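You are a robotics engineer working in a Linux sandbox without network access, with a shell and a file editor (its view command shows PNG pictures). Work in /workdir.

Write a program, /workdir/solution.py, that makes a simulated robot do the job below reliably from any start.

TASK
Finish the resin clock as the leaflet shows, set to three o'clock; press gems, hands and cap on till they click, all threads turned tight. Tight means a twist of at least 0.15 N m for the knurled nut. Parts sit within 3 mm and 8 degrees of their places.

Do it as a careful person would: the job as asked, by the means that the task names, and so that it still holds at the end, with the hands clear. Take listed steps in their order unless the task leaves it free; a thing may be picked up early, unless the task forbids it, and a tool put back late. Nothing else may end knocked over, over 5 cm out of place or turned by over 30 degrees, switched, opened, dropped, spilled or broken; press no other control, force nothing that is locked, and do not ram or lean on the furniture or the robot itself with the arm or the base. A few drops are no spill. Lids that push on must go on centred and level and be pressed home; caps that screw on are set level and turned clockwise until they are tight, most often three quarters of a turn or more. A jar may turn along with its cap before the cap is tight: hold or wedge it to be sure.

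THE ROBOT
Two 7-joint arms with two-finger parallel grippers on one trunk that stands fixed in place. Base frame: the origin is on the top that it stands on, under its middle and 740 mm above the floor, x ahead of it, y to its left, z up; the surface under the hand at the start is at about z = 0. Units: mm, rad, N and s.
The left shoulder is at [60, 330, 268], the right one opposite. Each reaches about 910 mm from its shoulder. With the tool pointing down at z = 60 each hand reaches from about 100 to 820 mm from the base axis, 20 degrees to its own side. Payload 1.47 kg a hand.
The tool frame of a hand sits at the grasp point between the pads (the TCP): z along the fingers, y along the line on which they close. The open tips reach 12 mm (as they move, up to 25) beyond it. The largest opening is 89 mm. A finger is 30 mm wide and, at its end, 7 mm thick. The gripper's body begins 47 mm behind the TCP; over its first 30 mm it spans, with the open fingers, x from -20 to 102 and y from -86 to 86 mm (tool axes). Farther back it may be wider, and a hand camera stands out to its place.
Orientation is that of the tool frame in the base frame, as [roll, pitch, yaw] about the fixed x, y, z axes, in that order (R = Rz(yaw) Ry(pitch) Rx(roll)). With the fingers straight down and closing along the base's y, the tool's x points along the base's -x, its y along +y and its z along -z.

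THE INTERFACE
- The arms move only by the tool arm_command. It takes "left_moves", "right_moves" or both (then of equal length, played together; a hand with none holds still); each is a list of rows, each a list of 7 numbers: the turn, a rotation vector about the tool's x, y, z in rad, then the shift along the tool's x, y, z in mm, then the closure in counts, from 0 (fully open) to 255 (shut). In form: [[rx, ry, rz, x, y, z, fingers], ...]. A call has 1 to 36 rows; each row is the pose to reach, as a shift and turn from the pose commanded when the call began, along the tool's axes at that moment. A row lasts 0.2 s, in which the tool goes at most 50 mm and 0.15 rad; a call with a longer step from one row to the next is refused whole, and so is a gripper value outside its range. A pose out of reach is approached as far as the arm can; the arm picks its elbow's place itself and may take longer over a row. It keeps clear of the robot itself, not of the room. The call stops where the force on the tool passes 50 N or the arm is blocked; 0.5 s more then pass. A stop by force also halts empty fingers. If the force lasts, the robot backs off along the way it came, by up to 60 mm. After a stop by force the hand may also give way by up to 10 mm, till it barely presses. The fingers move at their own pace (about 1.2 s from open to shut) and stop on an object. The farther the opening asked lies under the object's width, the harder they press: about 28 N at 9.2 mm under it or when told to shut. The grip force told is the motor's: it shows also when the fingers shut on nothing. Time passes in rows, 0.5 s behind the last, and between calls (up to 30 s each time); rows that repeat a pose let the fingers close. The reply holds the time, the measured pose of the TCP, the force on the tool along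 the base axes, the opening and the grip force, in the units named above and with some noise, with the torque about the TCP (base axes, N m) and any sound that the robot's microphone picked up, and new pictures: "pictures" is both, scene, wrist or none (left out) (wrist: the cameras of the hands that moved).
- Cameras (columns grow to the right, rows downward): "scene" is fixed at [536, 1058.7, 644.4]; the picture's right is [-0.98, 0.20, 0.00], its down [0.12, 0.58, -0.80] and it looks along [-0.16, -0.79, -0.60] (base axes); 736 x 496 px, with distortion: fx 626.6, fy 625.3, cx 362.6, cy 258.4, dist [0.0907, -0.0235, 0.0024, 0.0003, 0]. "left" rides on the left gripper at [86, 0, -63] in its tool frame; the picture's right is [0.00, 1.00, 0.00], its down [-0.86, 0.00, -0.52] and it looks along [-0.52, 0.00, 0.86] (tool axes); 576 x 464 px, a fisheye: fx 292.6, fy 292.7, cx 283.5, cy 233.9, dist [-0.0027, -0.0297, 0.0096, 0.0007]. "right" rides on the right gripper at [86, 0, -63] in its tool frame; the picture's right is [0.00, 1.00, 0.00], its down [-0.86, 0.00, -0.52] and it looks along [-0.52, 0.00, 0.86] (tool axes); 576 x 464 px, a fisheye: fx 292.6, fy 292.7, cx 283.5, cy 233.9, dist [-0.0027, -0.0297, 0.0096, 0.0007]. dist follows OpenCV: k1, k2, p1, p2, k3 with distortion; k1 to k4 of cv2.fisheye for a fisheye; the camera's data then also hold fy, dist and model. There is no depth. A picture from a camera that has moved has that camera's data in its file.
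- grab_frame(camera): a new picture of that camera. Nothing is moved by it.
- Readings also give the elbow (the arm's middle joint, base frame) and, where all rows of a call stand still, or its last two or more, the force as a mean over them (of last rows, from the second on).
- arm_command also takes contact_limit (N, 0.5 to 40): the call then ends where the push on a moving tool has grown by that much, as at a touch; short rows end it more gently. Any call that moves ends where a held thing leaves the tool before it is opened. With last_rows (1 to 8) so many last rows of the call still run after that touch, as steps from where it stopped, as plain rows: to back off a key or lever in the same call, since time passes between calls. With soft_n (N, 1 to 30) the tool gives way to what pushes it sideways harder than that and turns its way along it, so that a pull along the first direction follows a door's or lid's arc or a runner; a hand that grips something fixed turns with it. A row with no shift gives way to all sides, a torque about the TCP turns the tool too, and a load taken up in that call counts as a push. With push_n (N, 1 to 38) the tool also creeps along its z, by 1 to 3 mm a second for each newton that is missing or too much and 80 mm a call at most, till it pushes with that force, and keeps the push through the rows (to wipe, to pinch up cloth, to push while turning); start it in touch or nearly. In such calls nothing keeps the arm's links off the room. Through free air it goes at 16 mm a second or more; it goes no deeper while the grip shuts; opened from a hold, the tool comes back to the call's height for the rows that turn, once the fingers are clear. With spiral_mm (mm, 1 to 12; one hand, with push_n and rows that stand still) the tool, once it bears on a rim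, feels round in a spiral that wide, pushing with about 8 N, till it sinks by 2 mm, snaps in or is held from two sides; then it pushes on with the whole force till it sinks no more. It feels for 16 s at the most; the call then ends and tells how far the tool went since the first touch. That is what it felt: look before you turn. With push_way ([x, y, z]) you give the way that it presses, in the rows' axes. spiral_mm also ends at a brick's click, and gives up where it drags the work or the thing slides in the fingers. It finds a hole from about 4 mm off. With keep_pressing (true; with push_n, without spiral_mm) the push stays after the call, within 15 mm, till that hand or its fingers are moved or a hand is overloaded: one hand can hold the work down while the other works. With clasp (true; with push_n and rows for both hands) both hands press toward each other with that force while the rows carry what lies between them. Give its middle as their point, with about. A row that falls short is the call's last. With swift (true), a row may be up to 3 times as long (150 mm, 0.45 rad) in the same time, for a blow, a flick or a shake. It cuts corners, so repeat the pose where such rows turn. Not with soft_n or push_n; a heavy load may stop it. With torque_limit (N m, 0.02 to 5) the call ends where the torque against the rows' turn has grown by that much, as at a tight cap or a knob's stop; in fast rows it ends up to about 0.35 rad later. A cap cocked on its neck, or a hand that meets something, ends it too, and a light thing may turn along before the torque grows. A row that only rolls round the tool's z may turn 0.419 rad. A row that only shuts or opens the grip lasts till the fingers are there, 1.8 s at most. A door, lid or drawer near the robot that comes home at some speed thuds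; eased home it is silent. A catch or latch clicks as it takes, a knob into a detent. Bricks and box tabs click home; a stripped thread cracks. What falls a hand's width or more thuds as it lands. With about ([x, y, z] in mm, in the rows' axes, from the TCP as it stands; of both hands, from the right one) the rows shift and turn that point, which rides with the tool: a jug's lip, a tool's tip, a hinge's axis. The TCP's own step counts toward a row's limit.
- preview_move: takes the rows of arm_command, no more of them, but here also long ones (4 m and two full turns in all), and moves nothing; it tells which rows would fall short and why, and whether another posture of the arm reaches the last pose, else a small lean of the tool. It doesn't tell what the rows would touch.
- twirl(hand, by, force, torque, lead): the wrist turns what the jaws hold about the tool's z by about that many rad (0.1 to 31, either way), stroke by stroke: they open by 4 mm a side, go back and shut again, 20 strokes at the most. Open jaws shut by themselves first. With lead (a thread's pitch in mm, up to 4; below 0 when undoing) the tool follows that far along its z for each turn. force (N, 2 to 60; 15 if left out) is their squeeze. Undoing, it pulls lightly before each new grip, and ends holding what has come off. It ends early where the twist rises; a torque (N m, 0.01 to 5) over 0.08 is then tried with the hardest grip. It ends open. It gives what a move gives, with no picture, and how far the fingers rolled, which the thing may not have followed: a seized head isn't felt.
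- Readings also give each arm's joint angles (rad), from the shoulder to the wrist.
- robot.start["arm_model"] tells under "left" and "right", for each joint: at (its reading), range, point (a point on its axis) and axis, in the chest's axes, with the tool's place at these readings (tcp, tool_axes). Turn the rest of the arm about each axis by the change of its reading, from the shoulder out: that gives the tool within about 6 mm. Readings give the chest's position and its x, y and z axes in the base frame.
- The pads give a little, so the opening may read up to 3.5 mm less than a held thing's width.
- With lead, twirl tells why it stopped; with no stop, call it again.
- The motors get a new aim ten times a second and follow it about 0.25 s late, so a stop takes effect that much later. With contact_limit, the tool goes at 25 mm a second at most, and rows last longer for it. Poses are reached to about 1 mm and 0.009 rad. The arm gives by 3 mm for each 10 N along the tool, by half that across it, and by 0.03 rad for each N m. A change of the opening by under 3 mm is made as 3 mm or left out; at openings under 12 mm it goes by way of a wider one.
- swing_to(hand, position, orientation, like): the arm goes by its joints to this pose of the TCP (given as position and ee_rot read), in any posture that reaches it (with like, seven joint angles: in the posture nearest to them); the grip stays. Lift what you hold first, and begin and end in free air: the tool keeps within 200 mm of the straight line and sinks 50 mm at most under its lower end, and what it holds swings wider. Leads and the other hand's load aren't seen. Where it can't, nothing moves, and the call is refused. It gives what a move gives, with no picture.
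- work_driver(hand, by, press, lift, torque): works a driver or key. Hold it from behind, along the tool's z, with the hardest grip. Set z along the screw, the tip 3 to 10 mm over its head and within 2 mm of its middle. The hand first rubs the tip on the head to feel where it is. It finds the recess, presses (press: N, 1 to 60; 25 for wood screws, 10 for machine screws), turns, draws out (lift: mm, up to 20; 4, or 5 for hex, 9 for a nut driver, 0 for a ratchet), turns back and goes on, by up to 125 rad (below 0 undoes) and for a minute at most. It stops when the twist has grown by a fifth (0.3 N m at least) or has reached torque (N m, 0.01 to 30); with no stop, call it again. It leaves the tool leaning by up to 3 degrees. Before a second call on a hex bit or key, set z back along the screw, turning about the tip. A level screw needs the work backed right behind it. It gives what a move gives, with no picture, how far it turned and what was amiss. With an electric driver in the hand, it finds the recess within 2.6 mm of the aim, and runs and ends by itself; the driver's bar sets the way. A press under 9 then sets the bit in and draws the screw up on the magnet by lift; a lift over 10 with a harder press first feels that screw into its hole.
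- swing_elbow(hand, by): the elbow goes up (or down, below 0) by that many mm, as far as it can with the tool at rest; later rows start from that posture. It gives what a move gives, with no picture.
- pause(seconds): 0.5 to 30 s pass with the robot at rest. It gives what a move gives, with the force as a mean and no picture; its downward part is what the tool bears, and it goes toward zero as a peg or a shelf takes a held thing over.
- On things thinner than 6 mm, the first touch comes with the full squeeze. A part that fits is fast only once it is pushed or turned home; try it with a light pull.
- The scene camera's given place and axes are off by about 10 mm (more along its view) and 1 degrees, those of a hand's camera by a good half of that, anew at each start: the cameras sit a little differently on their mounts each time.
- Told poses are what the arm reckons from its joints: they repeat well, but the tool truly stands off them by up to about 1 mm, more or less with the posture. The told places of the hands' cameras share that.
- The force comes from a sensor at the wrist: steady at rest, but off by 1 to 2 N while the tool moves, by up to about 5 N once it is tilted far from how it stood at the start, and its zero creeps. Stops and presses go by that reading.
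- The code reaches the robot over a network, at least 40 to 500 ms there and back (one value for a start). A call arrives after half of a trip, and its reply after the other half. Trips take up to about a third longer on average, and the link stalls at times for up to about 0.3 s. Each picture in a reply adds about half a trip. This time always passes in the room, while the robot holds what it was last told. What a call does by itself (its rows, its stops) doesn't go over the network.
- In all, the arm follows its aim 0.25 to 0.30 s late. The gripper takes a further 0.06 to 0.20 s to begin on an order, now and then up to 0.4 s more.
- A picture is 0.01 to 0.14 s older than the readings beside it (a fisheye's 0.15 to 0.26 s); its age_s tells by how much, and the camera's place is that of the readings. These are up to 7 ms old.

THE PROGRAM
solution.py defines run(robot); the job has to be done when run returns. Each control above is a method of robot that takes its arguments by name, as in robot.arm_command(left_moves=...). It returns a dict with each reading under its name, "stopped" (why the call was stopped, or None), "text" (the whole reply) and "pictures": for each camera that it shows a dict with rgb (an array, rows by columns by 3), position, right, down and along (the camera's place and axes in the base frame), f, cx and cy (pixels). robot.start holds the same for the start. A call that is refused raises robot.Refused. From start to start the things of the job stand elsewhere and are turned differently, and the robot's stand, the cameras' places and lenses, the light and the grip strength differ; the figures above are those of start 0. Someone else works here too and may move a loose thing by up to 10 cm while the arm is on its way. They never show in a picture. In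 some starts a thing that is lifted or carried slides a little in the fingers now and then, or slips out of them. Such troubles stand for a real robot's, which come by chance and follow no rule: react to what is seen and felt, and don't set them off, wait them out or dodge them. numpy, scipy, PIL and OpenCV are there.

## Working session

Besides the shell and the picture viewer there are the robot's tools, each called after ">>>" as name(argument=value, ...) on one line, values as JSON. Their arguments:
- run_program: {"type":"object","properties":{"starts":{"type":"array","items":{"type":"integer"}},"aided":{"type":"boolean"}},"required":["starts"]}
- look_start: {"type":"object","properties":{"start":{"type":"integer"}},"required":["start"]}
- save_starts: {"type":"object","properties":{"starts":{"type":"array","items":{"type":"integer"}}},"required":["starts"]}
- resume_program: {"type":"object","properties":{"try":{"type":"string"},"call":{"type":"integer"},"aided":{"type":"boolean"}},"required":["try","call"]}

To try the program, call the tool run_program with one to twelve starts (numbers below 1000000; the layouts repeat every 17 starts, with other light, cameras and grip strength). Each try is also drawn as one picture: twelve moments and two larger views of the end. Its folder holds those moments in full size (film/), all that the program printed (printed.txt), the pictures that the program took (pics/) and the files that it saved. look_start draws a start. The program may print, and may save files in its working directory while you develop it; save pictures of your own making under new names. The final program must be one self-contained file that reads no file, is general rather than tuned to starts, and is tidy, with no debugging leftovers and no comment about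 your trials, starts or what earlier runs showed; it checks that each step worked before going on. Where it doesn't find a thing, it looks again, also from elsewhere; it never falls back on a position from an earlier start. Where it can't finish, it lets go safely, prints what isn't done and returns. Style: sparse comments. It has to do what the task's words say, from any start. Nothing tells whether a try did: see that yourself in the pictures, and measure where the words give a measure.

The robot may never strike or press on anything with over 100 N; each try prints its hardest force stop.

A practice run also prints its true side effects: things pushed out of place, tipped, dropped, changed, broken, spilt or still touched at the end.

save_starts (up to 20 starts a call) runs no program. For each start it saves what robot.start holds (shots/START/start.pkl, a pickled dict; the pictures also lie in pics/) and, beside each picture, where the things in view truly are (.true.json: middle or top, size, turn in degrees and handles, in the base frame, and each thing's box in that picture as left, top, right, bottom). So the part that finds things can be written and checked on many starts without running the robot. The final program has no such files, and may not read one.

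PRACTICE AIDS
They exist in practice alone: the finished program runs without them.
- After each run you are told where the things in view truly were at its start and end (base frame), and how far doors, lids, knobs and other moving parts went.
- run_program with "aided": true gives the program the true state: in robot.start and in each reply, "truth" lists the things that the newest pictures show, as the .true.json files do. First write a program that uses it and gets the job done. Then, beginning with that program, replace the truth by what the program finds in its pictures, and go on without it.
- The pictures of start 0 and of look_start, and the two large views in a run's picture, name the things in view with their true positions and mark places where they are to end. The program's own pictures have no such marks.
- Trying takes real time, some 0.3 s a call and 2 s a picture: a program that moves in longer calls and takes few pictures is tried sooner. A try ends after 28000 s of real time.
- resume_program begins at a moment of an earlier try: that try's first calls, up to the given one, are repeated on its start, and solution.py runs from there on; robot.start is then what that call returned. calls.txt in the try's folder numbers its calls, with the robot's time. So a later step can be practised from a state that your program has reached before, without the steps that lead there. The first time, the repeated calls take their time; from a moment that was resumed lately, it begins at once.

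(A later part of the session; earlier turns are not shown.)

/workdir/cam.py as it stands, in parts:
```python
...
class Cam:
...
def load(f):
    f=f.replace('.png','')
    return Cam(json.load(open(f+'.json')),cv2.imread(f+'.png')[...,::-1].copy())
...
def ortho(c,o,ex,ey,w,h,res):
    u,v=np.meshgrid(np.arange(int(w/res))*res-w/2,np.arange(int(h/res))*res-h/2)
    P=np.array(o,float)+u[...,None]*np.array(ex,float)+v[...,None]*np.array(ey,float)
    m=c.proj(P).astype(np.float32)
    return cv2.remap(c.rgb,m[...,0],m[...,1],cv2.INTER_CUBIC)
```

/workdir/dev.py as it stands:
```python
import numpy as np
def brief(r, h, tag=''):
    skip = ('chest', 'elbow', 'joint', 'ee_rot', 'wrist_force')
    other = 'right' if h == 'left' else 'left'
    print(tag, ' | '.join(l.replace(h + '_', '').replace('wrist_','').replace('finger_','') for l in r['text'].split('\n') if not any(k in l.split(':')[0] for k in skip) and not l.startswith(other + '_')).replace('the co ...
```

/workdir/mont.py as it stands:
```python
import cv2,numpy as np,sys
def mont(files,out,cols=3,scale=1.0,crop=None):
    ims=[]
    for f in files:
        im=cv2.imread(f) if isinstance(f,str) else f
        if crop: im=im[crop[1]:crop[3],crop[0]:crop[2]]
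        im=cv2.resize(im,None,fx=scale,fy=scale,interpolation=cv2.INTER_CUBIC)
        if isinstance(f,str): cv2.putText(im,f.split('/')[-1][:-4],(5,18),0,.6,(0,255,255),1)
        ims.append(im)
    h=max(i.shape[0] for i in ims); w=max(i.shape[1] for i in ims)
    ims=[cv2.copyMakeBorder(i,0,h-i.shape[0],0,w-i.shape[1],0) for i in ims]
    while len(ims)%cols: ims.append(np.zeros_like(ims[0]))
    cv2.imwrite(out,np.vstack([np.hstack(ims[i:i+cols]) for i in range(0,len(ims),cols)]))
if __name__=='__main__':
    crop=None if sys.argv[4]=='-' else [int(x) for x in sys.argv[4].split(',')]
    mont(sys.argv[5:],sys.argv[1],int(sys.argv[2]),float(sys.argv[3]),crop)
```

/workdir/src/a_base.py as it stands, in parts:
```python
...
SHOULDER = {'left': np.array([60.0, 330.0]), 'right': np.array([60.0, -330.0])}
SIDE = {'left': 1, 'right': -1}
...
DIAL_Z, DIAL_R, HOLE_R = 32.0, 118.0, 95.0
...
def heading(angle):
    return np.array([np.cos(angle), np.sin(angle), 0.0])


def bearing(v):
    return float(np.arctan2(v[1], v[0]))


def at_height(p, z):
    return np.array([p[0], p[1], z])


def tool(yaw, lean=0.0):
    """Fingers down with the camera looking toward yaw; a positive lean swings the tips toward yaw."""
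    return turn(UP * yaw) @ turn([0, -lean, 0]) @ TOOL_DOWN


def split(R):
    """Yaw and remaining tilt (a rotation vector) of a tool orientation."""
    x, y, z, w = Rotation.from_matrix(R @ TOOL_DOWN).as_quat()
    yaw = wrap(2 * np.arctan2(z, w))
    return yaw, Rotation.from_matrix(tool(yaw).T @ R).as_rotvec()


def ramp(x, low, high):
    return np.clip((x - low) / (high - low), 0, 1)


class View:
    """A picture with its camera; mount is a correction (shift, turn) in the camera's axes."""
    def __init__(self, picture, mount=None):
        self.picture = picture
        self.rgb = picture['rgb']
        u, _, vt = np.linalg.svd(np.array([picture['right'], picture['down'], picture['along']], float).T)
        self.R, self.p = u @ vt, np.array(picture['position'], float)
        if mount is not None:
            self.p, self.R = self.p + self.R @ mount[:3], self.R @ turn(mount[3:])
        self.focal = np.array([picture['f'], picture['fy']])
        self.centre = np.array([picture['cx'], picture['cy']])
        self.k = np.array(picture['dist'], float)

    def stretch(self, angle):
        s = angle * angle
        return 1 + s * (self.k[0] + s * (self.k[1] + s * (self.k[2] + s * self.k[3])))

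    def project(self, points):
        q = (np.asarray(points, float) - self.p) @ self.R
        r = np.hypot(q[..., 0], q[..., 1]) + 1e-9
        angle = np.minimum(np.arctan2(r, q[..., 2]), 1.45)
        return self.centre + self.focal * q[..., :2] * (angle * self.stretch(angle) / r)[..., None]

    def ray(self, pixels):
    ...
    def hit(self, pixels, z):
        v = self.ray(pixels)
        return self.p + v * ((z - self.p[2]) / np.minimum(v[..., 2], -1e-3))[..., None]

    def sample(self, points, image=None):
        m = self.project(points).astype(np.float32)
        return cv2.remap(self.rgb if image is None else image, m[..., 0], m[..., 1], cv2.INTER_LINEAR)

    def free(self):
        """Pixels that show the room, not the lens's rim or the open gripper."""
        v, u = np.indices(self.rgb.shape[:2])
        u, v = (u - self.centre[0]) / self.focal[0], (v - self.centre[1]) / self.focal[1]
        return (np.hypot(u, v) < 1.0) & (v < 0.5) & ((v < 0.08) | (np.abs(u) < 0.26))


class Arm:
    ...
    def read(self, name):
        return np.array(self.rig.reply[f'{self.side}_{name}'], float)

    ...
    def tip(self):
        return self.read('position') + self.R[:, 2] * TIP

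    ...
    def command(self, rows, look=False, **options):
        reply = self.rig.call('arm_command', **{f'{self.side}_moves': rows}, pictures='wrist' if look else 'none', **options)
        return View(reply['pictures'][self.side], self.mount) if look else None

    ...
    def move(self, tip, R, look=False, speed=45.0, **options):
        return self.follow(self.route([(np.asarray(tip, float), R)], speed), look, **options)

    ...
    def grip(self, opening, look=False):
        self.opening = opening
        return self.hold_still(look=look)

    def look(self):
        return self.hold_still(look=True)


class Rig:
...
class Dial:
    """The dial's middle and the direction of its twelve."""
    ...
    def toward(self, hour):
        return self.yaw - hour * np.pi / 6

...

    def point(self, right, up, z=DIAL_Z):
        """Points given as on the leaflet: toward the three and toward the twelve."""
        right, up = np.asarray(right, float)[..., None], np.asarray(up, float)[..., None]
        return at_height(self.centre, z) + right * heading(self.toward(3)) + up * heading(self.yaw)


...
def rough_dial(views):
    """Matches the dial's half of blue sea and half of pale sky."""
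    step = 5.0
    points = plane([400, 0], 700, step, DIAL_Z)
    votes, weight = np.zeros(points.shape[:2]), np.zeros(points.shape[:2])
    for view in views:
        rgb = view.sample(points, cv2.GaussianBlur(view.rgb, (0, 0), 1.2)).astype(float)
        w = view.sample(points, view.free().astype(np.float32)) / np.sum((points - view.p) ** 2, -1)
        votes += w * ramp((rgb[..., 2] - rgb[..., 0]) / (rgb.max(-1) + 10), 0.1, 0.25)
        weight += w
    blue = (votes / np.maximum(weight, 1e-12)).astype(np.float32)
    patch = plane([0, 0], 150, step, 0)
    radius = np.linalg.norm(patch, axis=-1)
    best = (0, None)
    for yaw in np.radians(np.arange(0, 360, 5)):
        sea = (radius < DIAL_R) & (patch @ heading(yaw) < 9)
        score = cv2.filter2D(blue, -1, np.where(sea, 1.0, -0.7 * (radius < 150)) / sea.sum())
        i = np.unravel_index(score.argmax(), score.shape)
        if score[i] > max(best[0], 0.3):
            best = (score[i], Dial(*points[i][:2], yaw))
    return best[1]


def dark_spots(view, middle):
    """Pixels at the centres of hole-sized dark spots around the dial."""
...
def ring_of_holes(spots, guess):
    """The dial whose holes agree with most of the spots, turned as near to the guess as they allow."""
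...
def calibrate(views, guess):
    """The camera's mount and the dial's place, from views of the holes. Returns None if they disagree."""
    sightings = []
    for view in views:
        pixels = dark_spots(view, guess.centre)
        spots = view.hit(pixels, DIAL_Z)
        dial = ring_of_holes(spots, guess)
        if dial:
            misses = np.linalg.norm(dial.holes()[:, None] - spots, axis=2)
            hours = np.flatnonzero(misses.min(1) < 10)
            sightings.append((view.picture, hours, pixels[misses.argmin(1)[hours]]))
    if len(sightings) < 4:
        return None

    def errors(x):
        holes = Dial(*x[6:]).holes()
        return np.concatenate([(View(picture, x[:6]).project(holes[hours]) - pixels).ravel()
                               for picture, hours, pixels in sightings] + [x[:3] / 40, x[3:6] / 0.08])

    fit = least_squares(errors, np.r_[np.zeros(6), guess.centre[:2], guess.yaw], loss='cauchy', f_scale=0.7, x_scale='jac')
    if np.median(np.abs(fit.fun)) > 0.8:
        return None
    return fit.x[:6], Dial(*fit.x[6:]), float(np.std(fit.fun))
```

View /workdir/v/a.png

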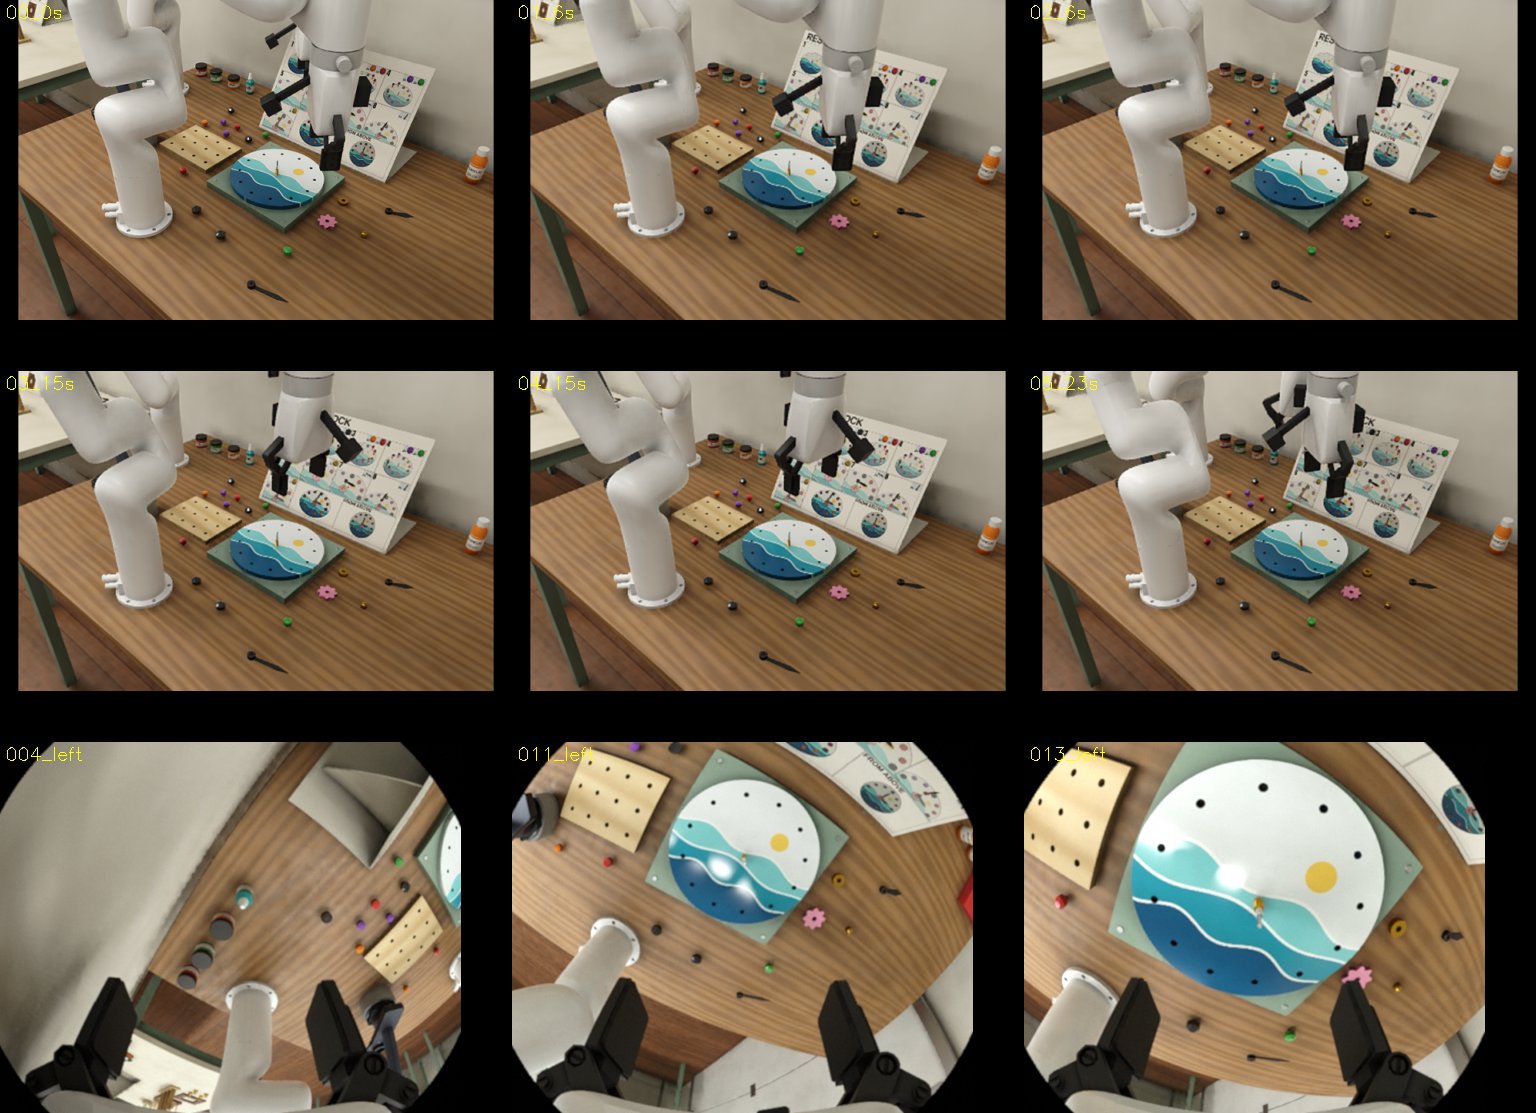

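```bash
cd /workdir; cat >> dev.py <<'EOF'
import json, cv2, glob, pickle
def pic(f):
    f=f.replace('.png','')
    d=json.load(open(f+'.json')); d['rgb']=cv2.imread(f+'.png')[...,::-1].copy(); return d
EOF
cat > t1.py <<'EOF'
exec(open('src/a_base.py').read())
from dev import *
import time
fs=sorted(glob.glob('runs/007_start12/pics/*left.png'))[3:]
g=Dial(365,-220,.785)
for f in fs:
    v=View(pic(f)); px=dark_spots(v,g.centre); d=ring_of_holes(v.hit(px,32),g); print(f,len(px),d and (d.centre,d.yaw))
for s in range(17):
    st=pickle.load(open(f'shots/{s}/start.pkl','rb')); t=time.time()
    d=rough_dial([View(st['pictures'][k]) for k in SIDE])
    out=[]
    for k in SIDE:
        v=View(st['pictures'][k]); px=dark_spots(v,d.centre); e=ring_of_holes(v.hit(px,32),d); out.append((len(px),e and (np.round(e.centre[:2]),round(np.degrees(e.yaw)))))
    print(s,d.centre,round(np.degrees(d.yaw)),out,round(time.time()-t,2))
EOF
python3 t1.py
```

```text
runs/007_start12/pics/011_left.png 15 (array([ 373.05762418, -218.20957487,   32.        ]), 0.7866157025862295)
runs/007_start12/pics/013_left.png 15 (array([ 371.3716817 , -218.36123315,   32.        ]), 0.7738963611264649)
runs/007_start12/pics/014_left.png 15 (array([ 374.25034939, -218.25753243,   32.        ]), 0.7737971377644599)
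runs/007_start12/pics/016_left.png 12 (array([ 374.31051748, -221.16257533,   32.        ]), 0.7816264785567557)
runs/007_start12/pics/017_left.png 13 (array([ 371.07824962, -221.31834938,   32.        ]), 0.7853531386068786)
0 [410. 185.  32.] 315 [(15, (array([408., 180.]), 314)), (16, (array([419., 188.]), 315))] 0.29
1 [ 310. -210.   32.] 0 [(13, (array([ 312., -213.]), 0)), (9, (array([ 312., -205.]), 0))] 0.29
2 [ 365. -260.   32.] 0 [(12, (array([ 359., -275.]), 0)), (14, (array([ 366., -266.]), 1))] 0.29
3 [ 365. -170.   32.] 0 [(12, (array([ 366., -165.]), 0)), (10, (array([ 364., -187.]), 0))] 0.29
4 [ 375. -155.   32.] 45 [(8, (array([ 370., -145.]), 46)), (15, (array([ 377., -153.]), 45))] 0.29
5 [945. -80.  32.] 325 [(2, None), (0, None)] 0.28
6 [ 360. -170.   32.] 0 [(13, (array([ 360., -174.]), 0)), (13, (array([ 357., -174.]), -1))] 0.31
7 [415. 190.  32.] 315 [(8, (array([413., 173.]), 314)), (18, (array([417., 188.]), 315))] 0.29
8 [ 405. -195.   32.] 45 [(17, (array([ 405., -193.]), 44)), (20, (array([ 408., -195.]), 46))] 0.3
9 [ 365. -225.   32.] 45 [(10, (array([ 365., -236.]), 45)), (14, (array([ 370., -221.]), 45))] 0.3
10 [ 375. -225.   32.] 45 [(11, (array([ 372., -218.]), 45)), (15, (array([ 376., -219.]), 45))] 0.29
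11 [ 310. -220.   32.] 0 [(12, (array([ 309., -236.]), -1)), (10, (array([ 307., -222.]), 1))] 0.29
12 [ 365. -220.   32.] 45 [(15, (array([ 372., -220.]), 46)), (16, (array([ 367., -215.]), 44))] 0.29
13 [420. 210.  32.] 315 [(12, (array([422., 206.]), 316)), (16, (array([425., 186.]), 315))] 0.31
14 [ 360. -275.   32.] 0 [(12, (array([ 355., -273.]), -1)), (16, (array([ 367., -272.]), 0))] 0.29
15 [340. 125.  32.] 315 [(8, (array([342., 114.]), 315)), (12, (array([348., 113.]), 315))] 0.3
16 [ 360. -280.   32.] 0 [(12, (array([ 369., -286.]), 0)), (12, (array([ 355., -266.]), 0))] 0.29
```

```bash
cd /workdir; python3 - <<'EOF'
s=open('src/a_base.py').read()
s=s.replace("""    fit = least_squares(errors, np.r_[np.zeros(6), guess.centre[:2], guess.yaw], loss='cauchy', f_scale=0.7, x_scale='jac')
""","""    x = np.r_[np.zeros(6), guess.centre[:2], guess.yaw]
    for loss, scale in (('soft_l1', 5.0), ('cauchy', 0.7)):
        fit = least_squares(errors, x, loss=loss, f_scale=scale, x_scale=[1, 1, 1, 0.005, 0.005, 0.005, 1, 1, 0.01])
        x = fit.x
""")
s=s.replace("""    blue = (votes / np.maximum(weight, 1e-12)).astype(np.float32)""","""    blue = (votes / (weight + 0.02)).astype(np.float32)""")
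s=s.replace("""        w = view.sample(points, view.free().astype(np.float32)) / np.sum((points - view.p) ** 2, -1)
""","""        steep = (view.p[2] - DIAL_Z) / np.linalg.norm(points - view.p, axis=-1)
        w = view.sample(points, view.free().astype(np.float32)) * ramp(steep, 0.45, 0.9)
""")
open('src/a_base.py','w').write(s)
EOF
cat > t1.py <<'EOF'
exec(open('src/a_base.py').read())
from dev import *
from mont import mont
import cam
fs=sorted(glob.glob('runs/007_start12/pics/*left.png'))[3:]
m,d,e=calibrate([View(pic(f)) for f in fs],Dial(365,-220,.785)); print(m,d.centre,d.yaw,e)
ims=[];allp=[]
for s in range(17):
    st=pickle.load(open(f'shots/{s}/start.pkl','rb'))
    d=rough_dial([View(st['pictures'][k]) for k in SIDE])
    loc=lambda p:np.round([(np.r_[p[:2],0]-d.centre)@heading(d.toward(3)),(np.r_[p[:2],0]-d.centre)@heading(d.yaw)]).astype(int)
    print(s,d.centre[:2],round(np.degrees(d.yaw)),'Lsh',loc(SHOULDER['left']),'Rsh',loc(SHOULDER['right']),'pole',loc([0,0]),'L',loc(st['left_position']),'R',loc(st['right_position']))
    for t in json.load(open(f'shots/{s}/pics/000_scene.true.json'))['things']: allp.append((t['name'],loc(t['centre'])))
    if s in (2,3,5,6,7,12):
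        c=cam.Cam(st['pictures']['scene'],st['pictures']['scene']['rgb'])
        im=cam.ortho(c,at_height(d.centre,0),heading(d.toward(3)),-heading(d.yaw),1700,1100,2)[...,::-1].copy()
        for k in range(-8,9): cv2.line(im,(425+k*50,0),(425+k*50,549),(0,255,255) if k==0 else (120,120,120),1); cv2.line(im,(0,275+k*50),(849,275+k*50),(0,255,255) if k==0 else (120,120,120),1)
        ims.append(im)
im=np.full((550,850,3),255,np.uint8)
for k in range(-8,9): cv2.line(im,(425+k*50,0),(425+k*50,549),(200,200,200),1); cv2.line(im,(0,275+k*50),(849,275+k*50),(200,200,200),1)
for n,p in allp: cv2.circle(im,(425+p[0]//2,275-p[1]//2),3,(0,0,255) if 'gem' in n else (255,0,0),-1)
cv2.circle(im,(425,275),59,(0,0,0))
mont(ims[:5]+[im],'v/a.png',2,1)
EOF
python3 t1.py
```

```text
[ 4.97610843e+00  1.13174288e+00  3.15547060e+00  3.33604535e-03
 -1.21502566e-02 -6.14740780e-03] [ 373.69838084 -219.054792     32.        ] 0.7848967993835148 0.20758735490237343
0 [410. 185.] 315 Lsh [ 145 -350] Rsh [612 117] pole [ 421 -159] L [-180 -165] R [108  76]
1 [ 310. -210.] 0 Lsh [-540 -250] Rsh [ 120 -250] pole [-210 -310] L [-172   80] R [273  94]
2 [ 365. -265.] 0 Lsh [-595 -305] Rsh [  65 -305] pole [-265 -365] L [-313   24] R [177 104]
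3 [ 365. -165.] 0 Lsh [-495 -305] Rsh [ 165 -305] pole [-165 -365] L [-110   23] R [348  41]
4 [ 375. -155.] 45 Lsh [-566  120] Rsh [ -99 -346] pole [-375 -156] L [-160  172] R [123 -80]
5 [945. -80.] 325 Lsh [ 172 -960] Rsh [ 712 -582] pole [ 476 -820] L [ 175 -371] R [ 567 -162]
6 [ 360. -170.] 0 Lsh [-500 -300] Rsh [ 160 -300] pole [-170 -360] L [-201  102] R [147  91]
7 [415. 190.] 315 Lsh [ 152 -350] Rsh [619 117] pole [ 428 -159] L [-191 -287] R [114  76]
8 [ 405. -195.] 45 Lsh [-615  127] Rsh [-148 -339] pole [-424 -148] L [-120   98] R [ 228 -258]
9 [ 370. -225.] 45 Lsh [-612  173] Rsh [-145 -293] pole [-421 -103] L [-51 176] R [ 168 -119]
10 [ 375. -225.] 45 Lsh [-615  170] Rsh [-148 -297] pole [-424 -106] L [-49 164] R [ 163 -159]
11 [ 310. -220.] 0 Lsh [-550 -250] Rsh [ 110 -250] pole [-220 -310] L [-341   62] R [-14 104]
12 [ 365. -220.] 45 Lsh [-605  173] Rsh [-138 -293] pole [-414 -103] L [-49 181] R [ 225 -155]
13 [420. 210.] 315 Lsh [ 170 -339] Rsh [636 127] pole [ 445 -148] L [-195 -180] R [115 176]
14 [ 360. -275.] 0 Lsh [-605 -300] Rsh [  55 -300] pole [-275 -360] L [-207   26] R [222  45]
15 [340. 125.] 315 Lsh [  53 -343] Rsh [520 124] pole [ 329 -152] L [-303 -255] R [  8 182]
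16 [ 355. -270.] 0 Lsh [-600 -295] Rsh [  60 -295] pole [-270 -355] L [-212   32] R [167 -30]
```

View /workdir/v/a.png

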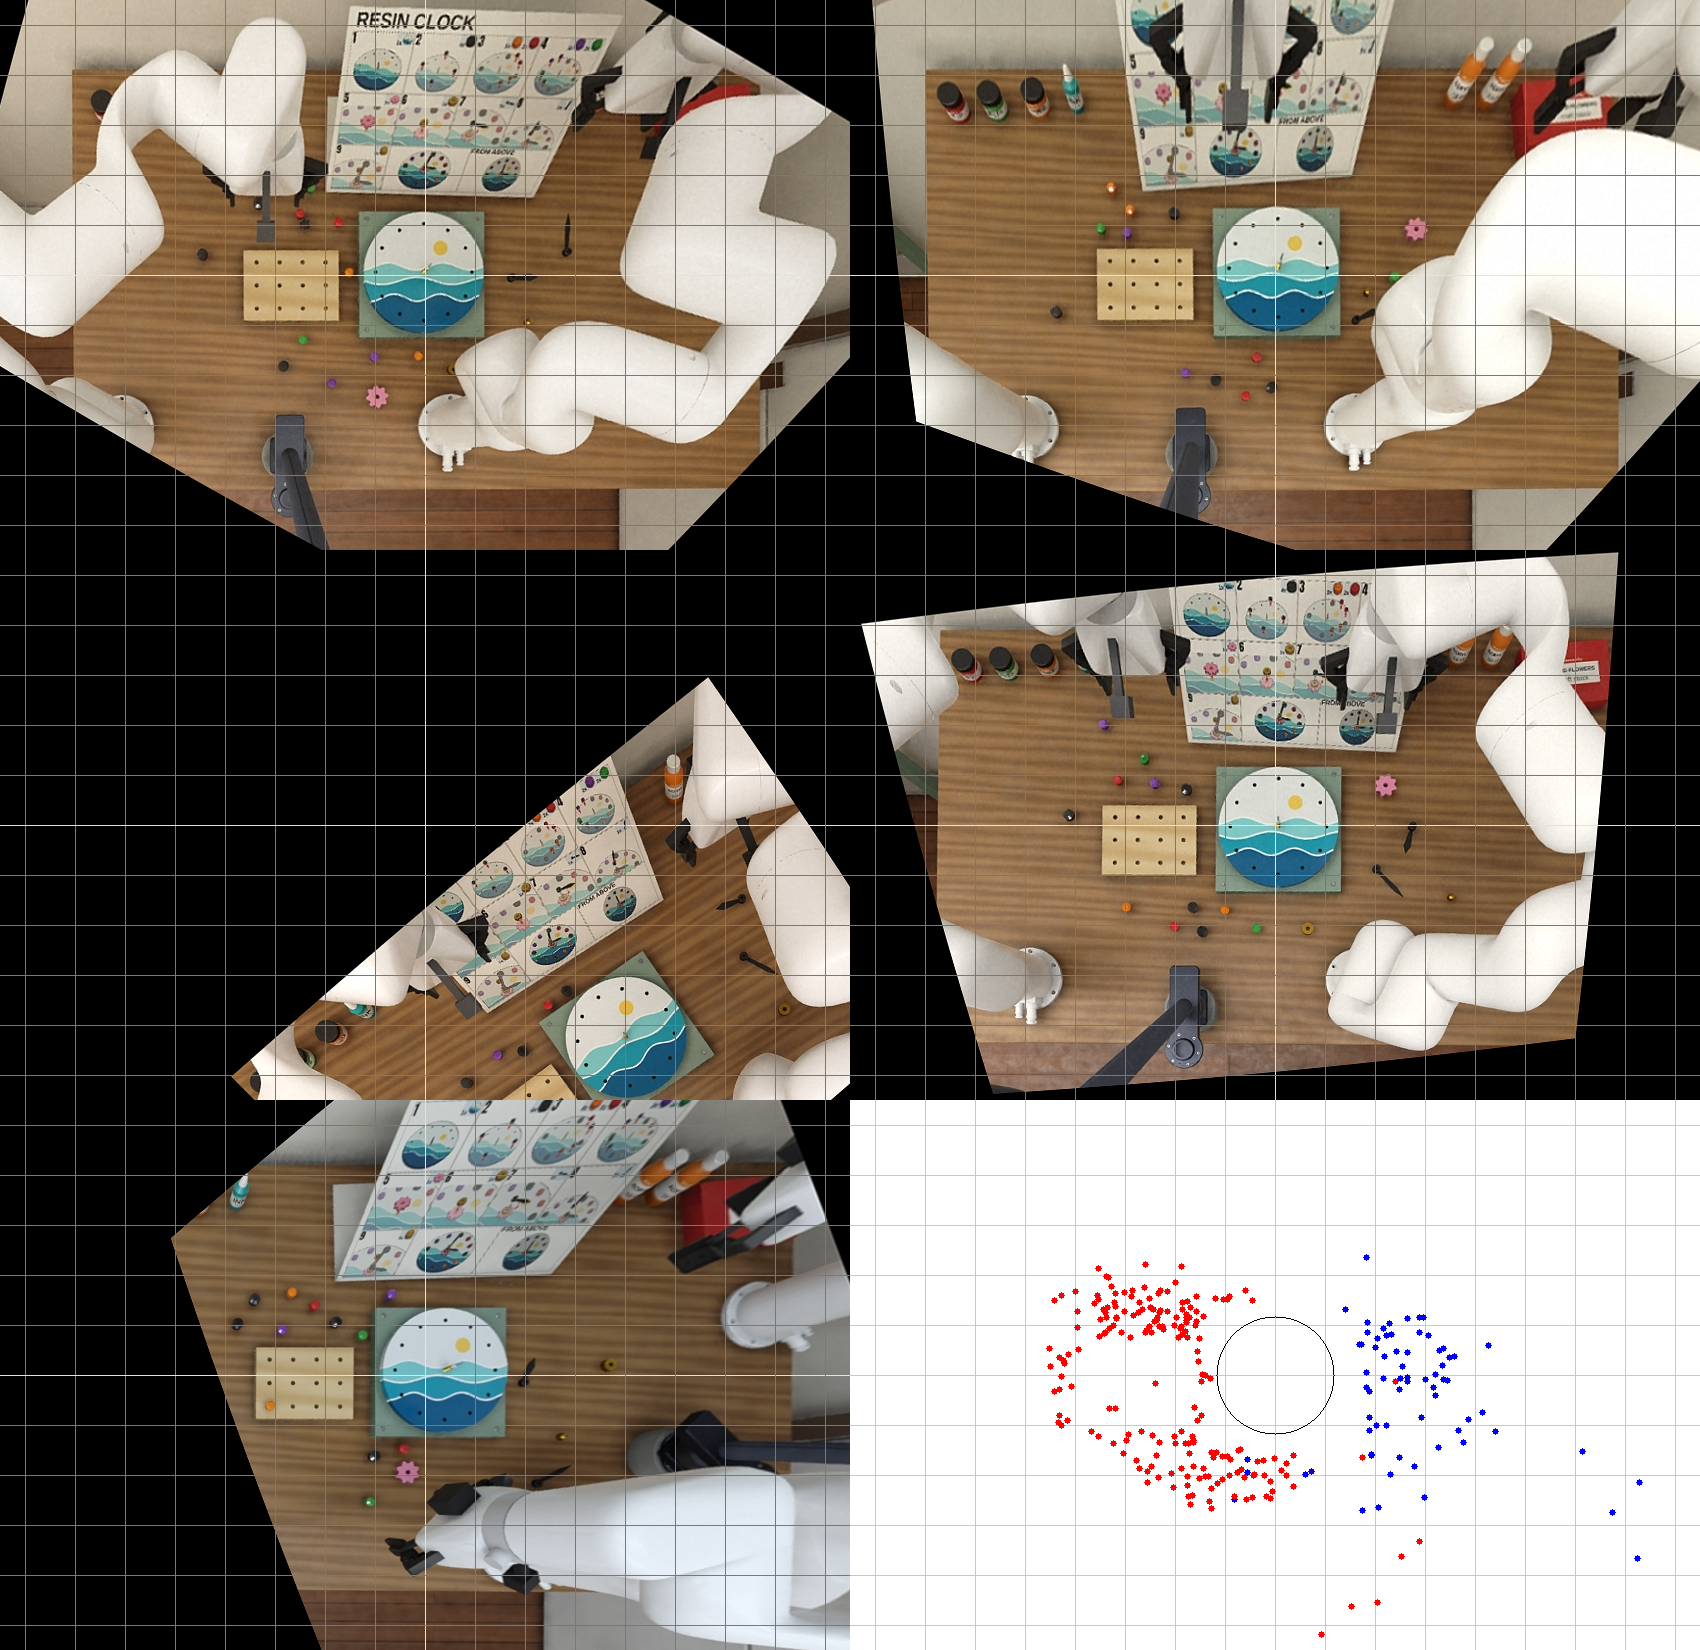

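```bash
cd /workdir; python3 mont.py v/a.png 6 0.52 - $(for s in 5 1 2 3 4 6 7 8 9 10 11 14; do echo shots/$s/pics/000_left.png shots/$s/pics/000_right.png; done)
```

```text
(no output)
```

View /workdir/v/a.png

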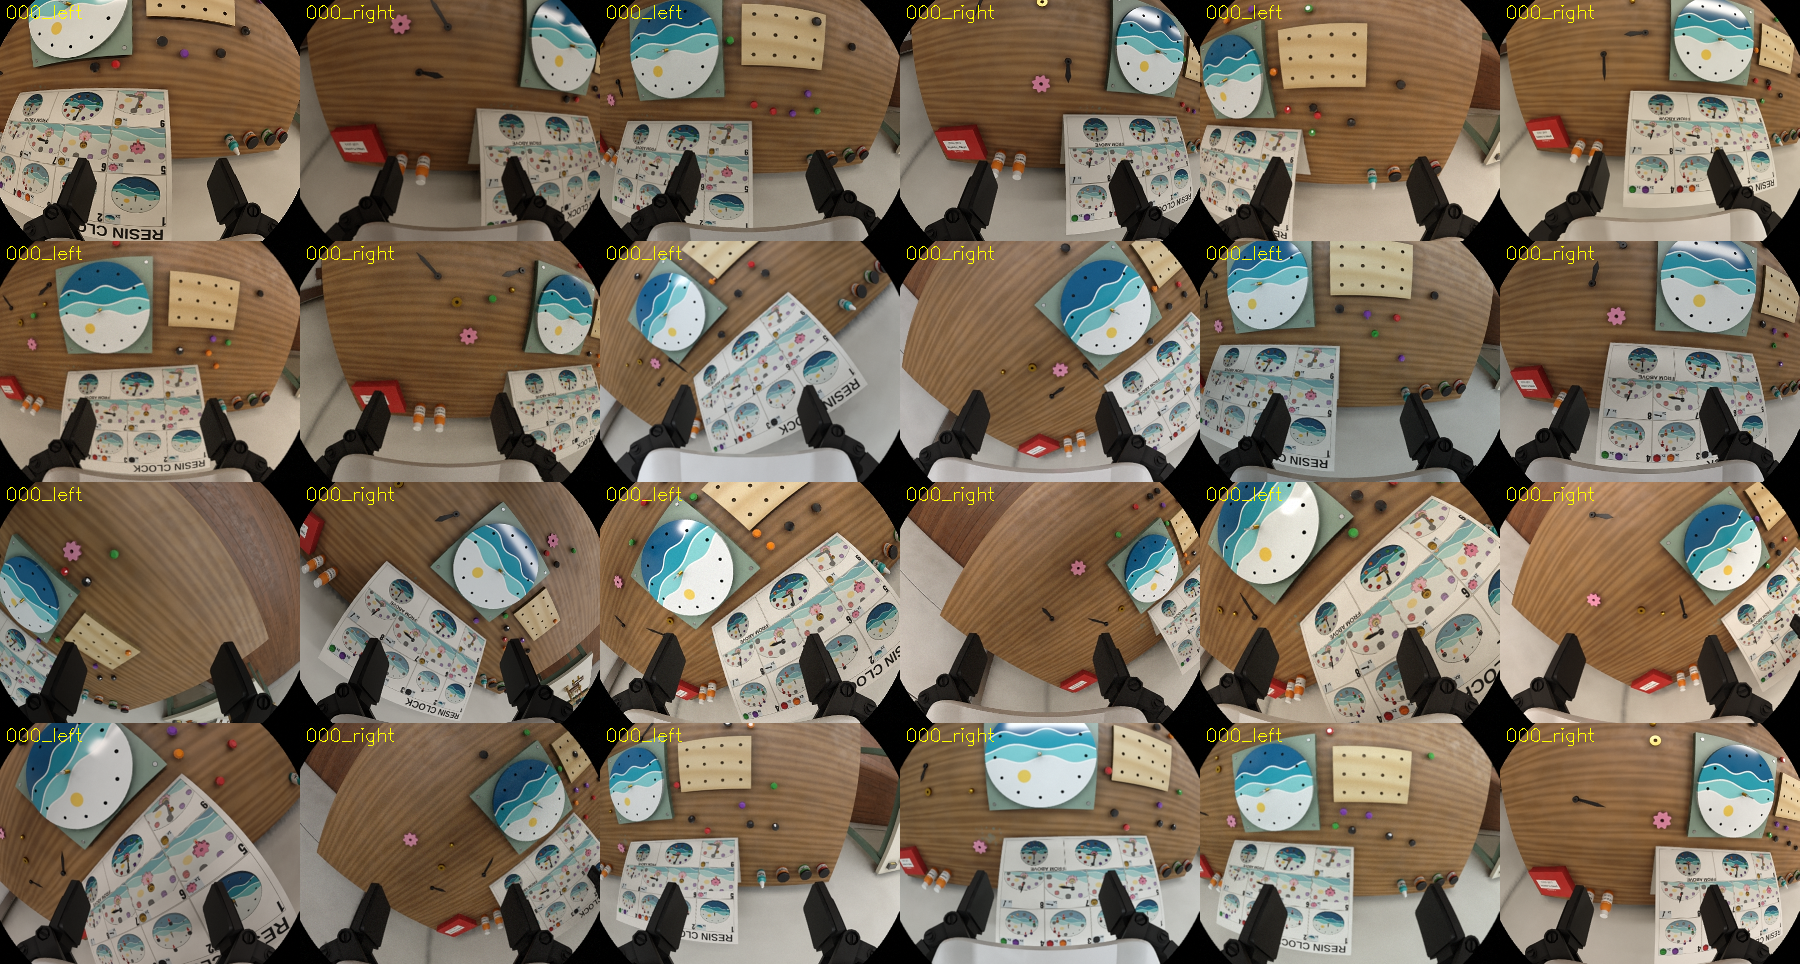

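```bash
cd /workdir; python3 - <<'EOF'
s=open('src/a_base.py').read()
s=s.replace("""        self.k = np.array(picture['dist'], float)
""","""        self.k = np.array(picture['dist'], float)
        self.fisheye = picture['model'] == 'fisheye'
""")
s=s.replace("""        return self.centre + self.focal * q[..., :2] * (angle * self.stretch(angle) / r)[..., None]
""","""        if self.fisheye:
            spread = angle * self.stretch(angle)
        else:
            t = np.tan(np.minimum(angle, 1.0))
            spread = t * (1 + self.k[0] * t ** 2 + self.k[1] * t ** 4)
        return self.centre + self.focal * q[..., :2] * (spread / r)[..., None]
""")
s=s.replace("""        return (np.hypot(u, v) < 1.0) & (v < 0.5) & ((v < 0.08) | (np.abs(u) < 0.26))""","""        return (np.hypot(u, v) < 1.0) & (v < 0.5) & ((v < 0.08) | (np.abs(u) < 0.26)) | (not self.fisheye)""")
s=s.replace("""        w = view.sample(points, view.free().astype(np.float32)) * ramp(steep, 0.45, 0.9)
""","""        w = view.sample(points, view.free().astype(np.float32)) * ramp(steep, 0.3, 0.9) ** 2
""")
s=s.replace("""    def point(self, right""","""    def local(self, p):
        d = np.asarray(p, float)[..., :2] - self.centre[:2]
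        return d @ heading(self.toward(3))[:2], d @ heading(self.yaw)[:2]

    def point(self, right""")
open('src/a_base.py','w').write(s)
EOF
cat > solution.py <<'EOF'
import sys; sys.path.insert(0, '/workdir')
exec(open('/workdir/src/a_base.py').read())
from dev import brief
import pickle
np.set_printoptions(suppress=True, precision=3, linewidth=200)
def park_place(side, dial):
    other = SHOULDER['left' if side == 'right' else 'right']
    def room(p):
        right, up = dial.local(p)
        if up > 210 or abs(right) > 620 or np.linalg.norm(p[:2]) < 260: return -1
        return min(np.linalg.norm(p[:2] - dial.centre[:2]), np.linalg.norm(p[:2] - other) - 200)
    return max((at_height(SHOULDER[side], 310) + 300 * heading(a) for a in np.radians(np.arange(-80, 81, 5))), key=room)
def run(robot):
    rig = Rig(robot)
    oc = Rig.call
    def call(self, name, **a):
        r = oc(self, name, **a)
        for h in SIDE:
            if h + '_moves' in a or a.get('hand') == h: print('   ', name[:7], r['t'], r[h + '_position'], r[h + '_joint angles'], r[h + '_elbow'], [l for l in r['text'].split('\n') if 'reach' in l or 'stopped' in l or 'elbow ' in l])
        return r
    Rig.call = call
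    views = [View(robot.start['pictures']['scene'])]
    for side, arm in rig.arms.items():
        arm.move(at_height(arm.tip, 310), arm.R)
        views.append(arm.move([min(arm.tip[0], 320), arm.tip[1], 310], arm.R, look=True))
    guess = rough_dial(views)
    print(guess.centre, guess.yaw)
    def park(arm):
        p = park_place(arm.side, guess)
        print('park', p)
        arm.move(at_height(arm.tip, 310), arm.R)
        arm.move(p, tool(bearing(p[:2] - SHOULDER[arm.side]) + np.pi + 1.5 * SIDE[arm.side]))
        rig.call('swing_elbow', hand=arm.side, by=300)
    dials = {}
    park(rig.arms['right'])
    for side, arm in rig.arms.items():
        s = SIDE[side]
        az = bearing(guess.centre[:2] - SHOULDER[side]) + np.pi
        vs = [arm.move(at_height(guess.centre, 310), tool(az + 2.4 * s), look=True)]
        rig.call('swing_elbow', hand=arm.side, by=300)
        vs.append(arm.move(at_height(guess.centre, 130), tool(az + 2.4 * s), look=True))
        for k in range(3):
            vs.append(arm.command([[0, 0, s * 0.4 * min(i, 4), 0, 0, 0, 0] for i in range(1, 7)], look=True))
        arm.mount, dials[side], err = calibrate(vs, guess)
        print(side, np.round(arm.mount, 4), dials[side].centre, dials[side].yaw, err)
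        park(arm)
    pickle.dump({k: (a.mount, dials[k].centre, dials[k].yaw) for k, a in rig.arms.items()}, open('cal.pkl', 'wb'))
    L, R = rig.arms['left'], rig.arms['right']
    R.move([330, -250, 200], tool(np.pi / 2 + 0.01))
    R.grip(25)
    R.move([330, -250, 200], tool(0))
    L.move([330, 0, 310], tool(-np.pi / 2))
    L.move([330, -30, 310], tool(-np.pi / 2, 0.9), look=True)
    R.move([330, -250, 200], tool(-np.pi / 2)); L.look()
    L.move([330, 0, 310], tool(-np.pi / 2))
    park(R)
    L.move([200, 60, 150], tool(np.pi + 0.3, 0.3), look=True)
    L.move([200, -60, 150], tool(np.pi - 0.5, 0.3), look=True)
    L.move([250, 0, 100], tool(np.pi, 0.5), look=True)
EOF
```

```text
(no output)
```

>>> run_program(starts=[12], aided=true)

```text
start 12: the program ran to its end; ended at 106 s after 45 calls; force stops 0; side effects: none; picture: runs/008_start12/film.png
truly, at the start (base frame, mm): pink rosette middle [477.0, -366.0, 4.0], turned 74.0 degrees; red gem middle [136.0, -163.0, 11.0], turned -23.0 degrees; red gem middle [284.0, 53.0, 11.0], turned -152.0 degrees; black gem middle [234.0, -403.0, 11.0], turned 77.0 degrees; orange gem middle [186.0, 80.0, 11.0], turned -149.0 degrees; black gem middle [268.0, 156.0, 11.0], turned 146.0 degrees; green gem middle [373.0, -458.0, 11.0], turned 15.0 degrees; green gem middle [366.0, 3.0, 11.0], turned 134.0 degrees; black gem middle [177.0, -320.0, 11.0], turned 7.0 degrees; purple gem middle [243.0, 83.0, 11.0], turned 133.0 degrees; purple gem middle [251.0, 15.0, 11.0], turned -2.0 degrees; black gem middle [315.0, -18.0, 11.0], turned -26.0 degrees; knurled nut middle [530.0, -298.0, 5.0], turned 158.0 degrees; hour hand middle [651.0, -342.0, 5.0], turned -19.0 degrees; minute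 hand middle [324.0, -553.0, 5.0], turned -121.0 degrees; spindle cap middle [549.0, -410.0, 7.0], turned -123.0 degrees
truly, at the end (base frame, mm): pink rosette middle [477.0, -366.0, 4.0], turned 74.0 degrees; red gem middle [136.0, -163.0, 11.0], turned -23.0 degrees; red gem middle [284.0, 53.0, 11.0], turned -152.0 degrees; black gem middle [234.0, -403.0, 11.0], turned 77.0 degrees; orange gem middle [186.0, 80.0, 11.0], turned -149.0 degrees; orange gem middle [27.0, -90.0, 11.0], turned 42.0 degrees; black gem middle [268.0, 156.0, 11.0], turned 146.0 degrees; green gem middle [373.0, -458.0, 11.0], turned 15.0 degrees; green gem middle [366.0, 3.0, 11.0], turned 134.0 degrees; black gem middle [177.0, -320.0, 11.0], turned 7.0 degrees; purple gem middle [243.0, 83.0, 11.0], turned 133.0 degrees; purple gem middle [251.0, 15.0, 11.0], turned -2.0 degrees; black gem middle [315.0, -18.0, 11.0], turned -26.0 degrees; knurled nut middle [530.0, -298.0, 5.0], turned 158.0 degrees; hour hand middle [651.0, -342.0, 5.0], turned -19.0 degrees; minute hand middle [324.0, -553.0, 5.0], turned -121.0 degrees
, 545.1] []
    arm_com 56.7 [239.4, -422.5, 335.2] [-0.326, -0.962, -0.079, 2.454, -0.066, 1.651, -0.304] [-141.0, -266.1, 479.0] []
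    arm_com 61.7 [117.7, -616.2, 335.4] [-1.286, -0.644, -0.061, 2.3, -0.035, 1.478, 1.438] [18.9, -202.0, 534.0] []
    arm_com 62.7 [112.5, -625.2, 335.2] [-1.319, -0.607, -0.056, 2.276, -0.028, 1.477, 1.534] [26.0, -209.9, 539.0] []
    swing_e 63.6 [112.5, -625.0, 335.1] [-1.319, -0.609, -0.056, 2.276, -0.028, 1.477, 1.534] [26.0, -210.0, 538.0] ['right hand out of reach, approached as far as the arm can: row 1']
    arm_com 66.5 [327.6, -249.7, 224.2] [-0.602, -0.92, 0.707, 2.597, 0.555, 1.368, 1.309] [-93.1, -184.1, 477.2] []
    arm_com 68.3 [328.2, -249.5, 223.6] [-0.602, -0.916, 0.709, 2.597, 0.555, 1.365, 1.309] [-92.1, -183.9, 478.1] []
    arm_com 73.3 [329.4, -249.9, 224.9] [0.08, -0.684, 0.183, 2.63, 0.117, 1.187, -1.059] [-85.9, -332.0, 528.0] []
    arm_com 77.1 [330.2, -249.7, 225.4] [0.504, -0.679, -0.188, 2.625, -0.12, 1.192, -2.737] [-61.1, -408.0, 527.9] []
    arm_com 79.0 [330.5, 0.1, 335.1] [0.168, -0.227, 0.63, 1.922, 0.141, 1.407, 2.334] [31.0, 304.0, 563.0] []
    arm_com 81.4 [329.8, -10.7, 325.1] [0.387, -0.534, 0.204, 2.506, 1.134, 0.923, 1.536] [-40.9, 360.0, 545.8] []
    arm_com 84.7 [330.3, -250.2, 224.2] [0.138, -0.675, 0.127, 2.63, 0.087, 1.182, -1.365] [-82.2, -343.0, 529.0] []
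    arm_com 85.5 [329.8, -10.7, 325.2] [0.386, -0.534, 0.206, 2.506, 1.134, 0.923, 1.538] [-40.9, 360.0, 545.8] []
    arm_com 87.5 [331.0, 0.3, 334.8] [0.159, -0.225, 0.641, 1.92, 0.134, 1.407, 2.342] [31.0, 303.0, 562.8] []
park [ 112.094 -625.442  310.   ]
    arm_com 88.7 [329.8, -250.5, 335.5] [0.143, -0.681, 0.098, 2.318, 0.061, 1.499, -1.358] [-83.2, -345.0, 529.0] []
    arm_com 93.7 [192.3, -486.0, 335.8] [-0.93, -0.953, 0.037, 2.45, 0.026, 1.641, 0.335] [-63.0, -162.1, 481.0] []
    arm_com 96.9 [113.7, -625.8, 335.3] [-1.531, -0.607, 0.096, 2.274, 0.061, 1.477, 1.435] [59.8, -204.9, 538.2] []
    swing_e 97.8 [113.8, -625.4, 335.1] [-1.531, -0.609, 0.096, 2.276, 0.061, 1.475, 1.435] [59.8, -204.9, 538.2] ['right hand out of reach, approached as far as the arm can: row 1']
    arm_com 101.5 [208.2, 62.0, 173.4] [0.52, -0.44, 0.34, 2.597, 0.454, 1.136, 0.888] [-17.9, 355.0, 554.1] []
    arm_com 103.9 [206.6, -63.8, 173.8] [0.642, 0.099, 0.494, 2.075, 0.143, 1.23, 0.576] [105.0, 265.0, 554.9] []
    arm_com 106.1 [261.6, 0.1, 122.2] [0.482, 0.14, 0.353, 2.213, 0.344, 1.168, 0.642] [131.0, 273.0, 551.1] []
```

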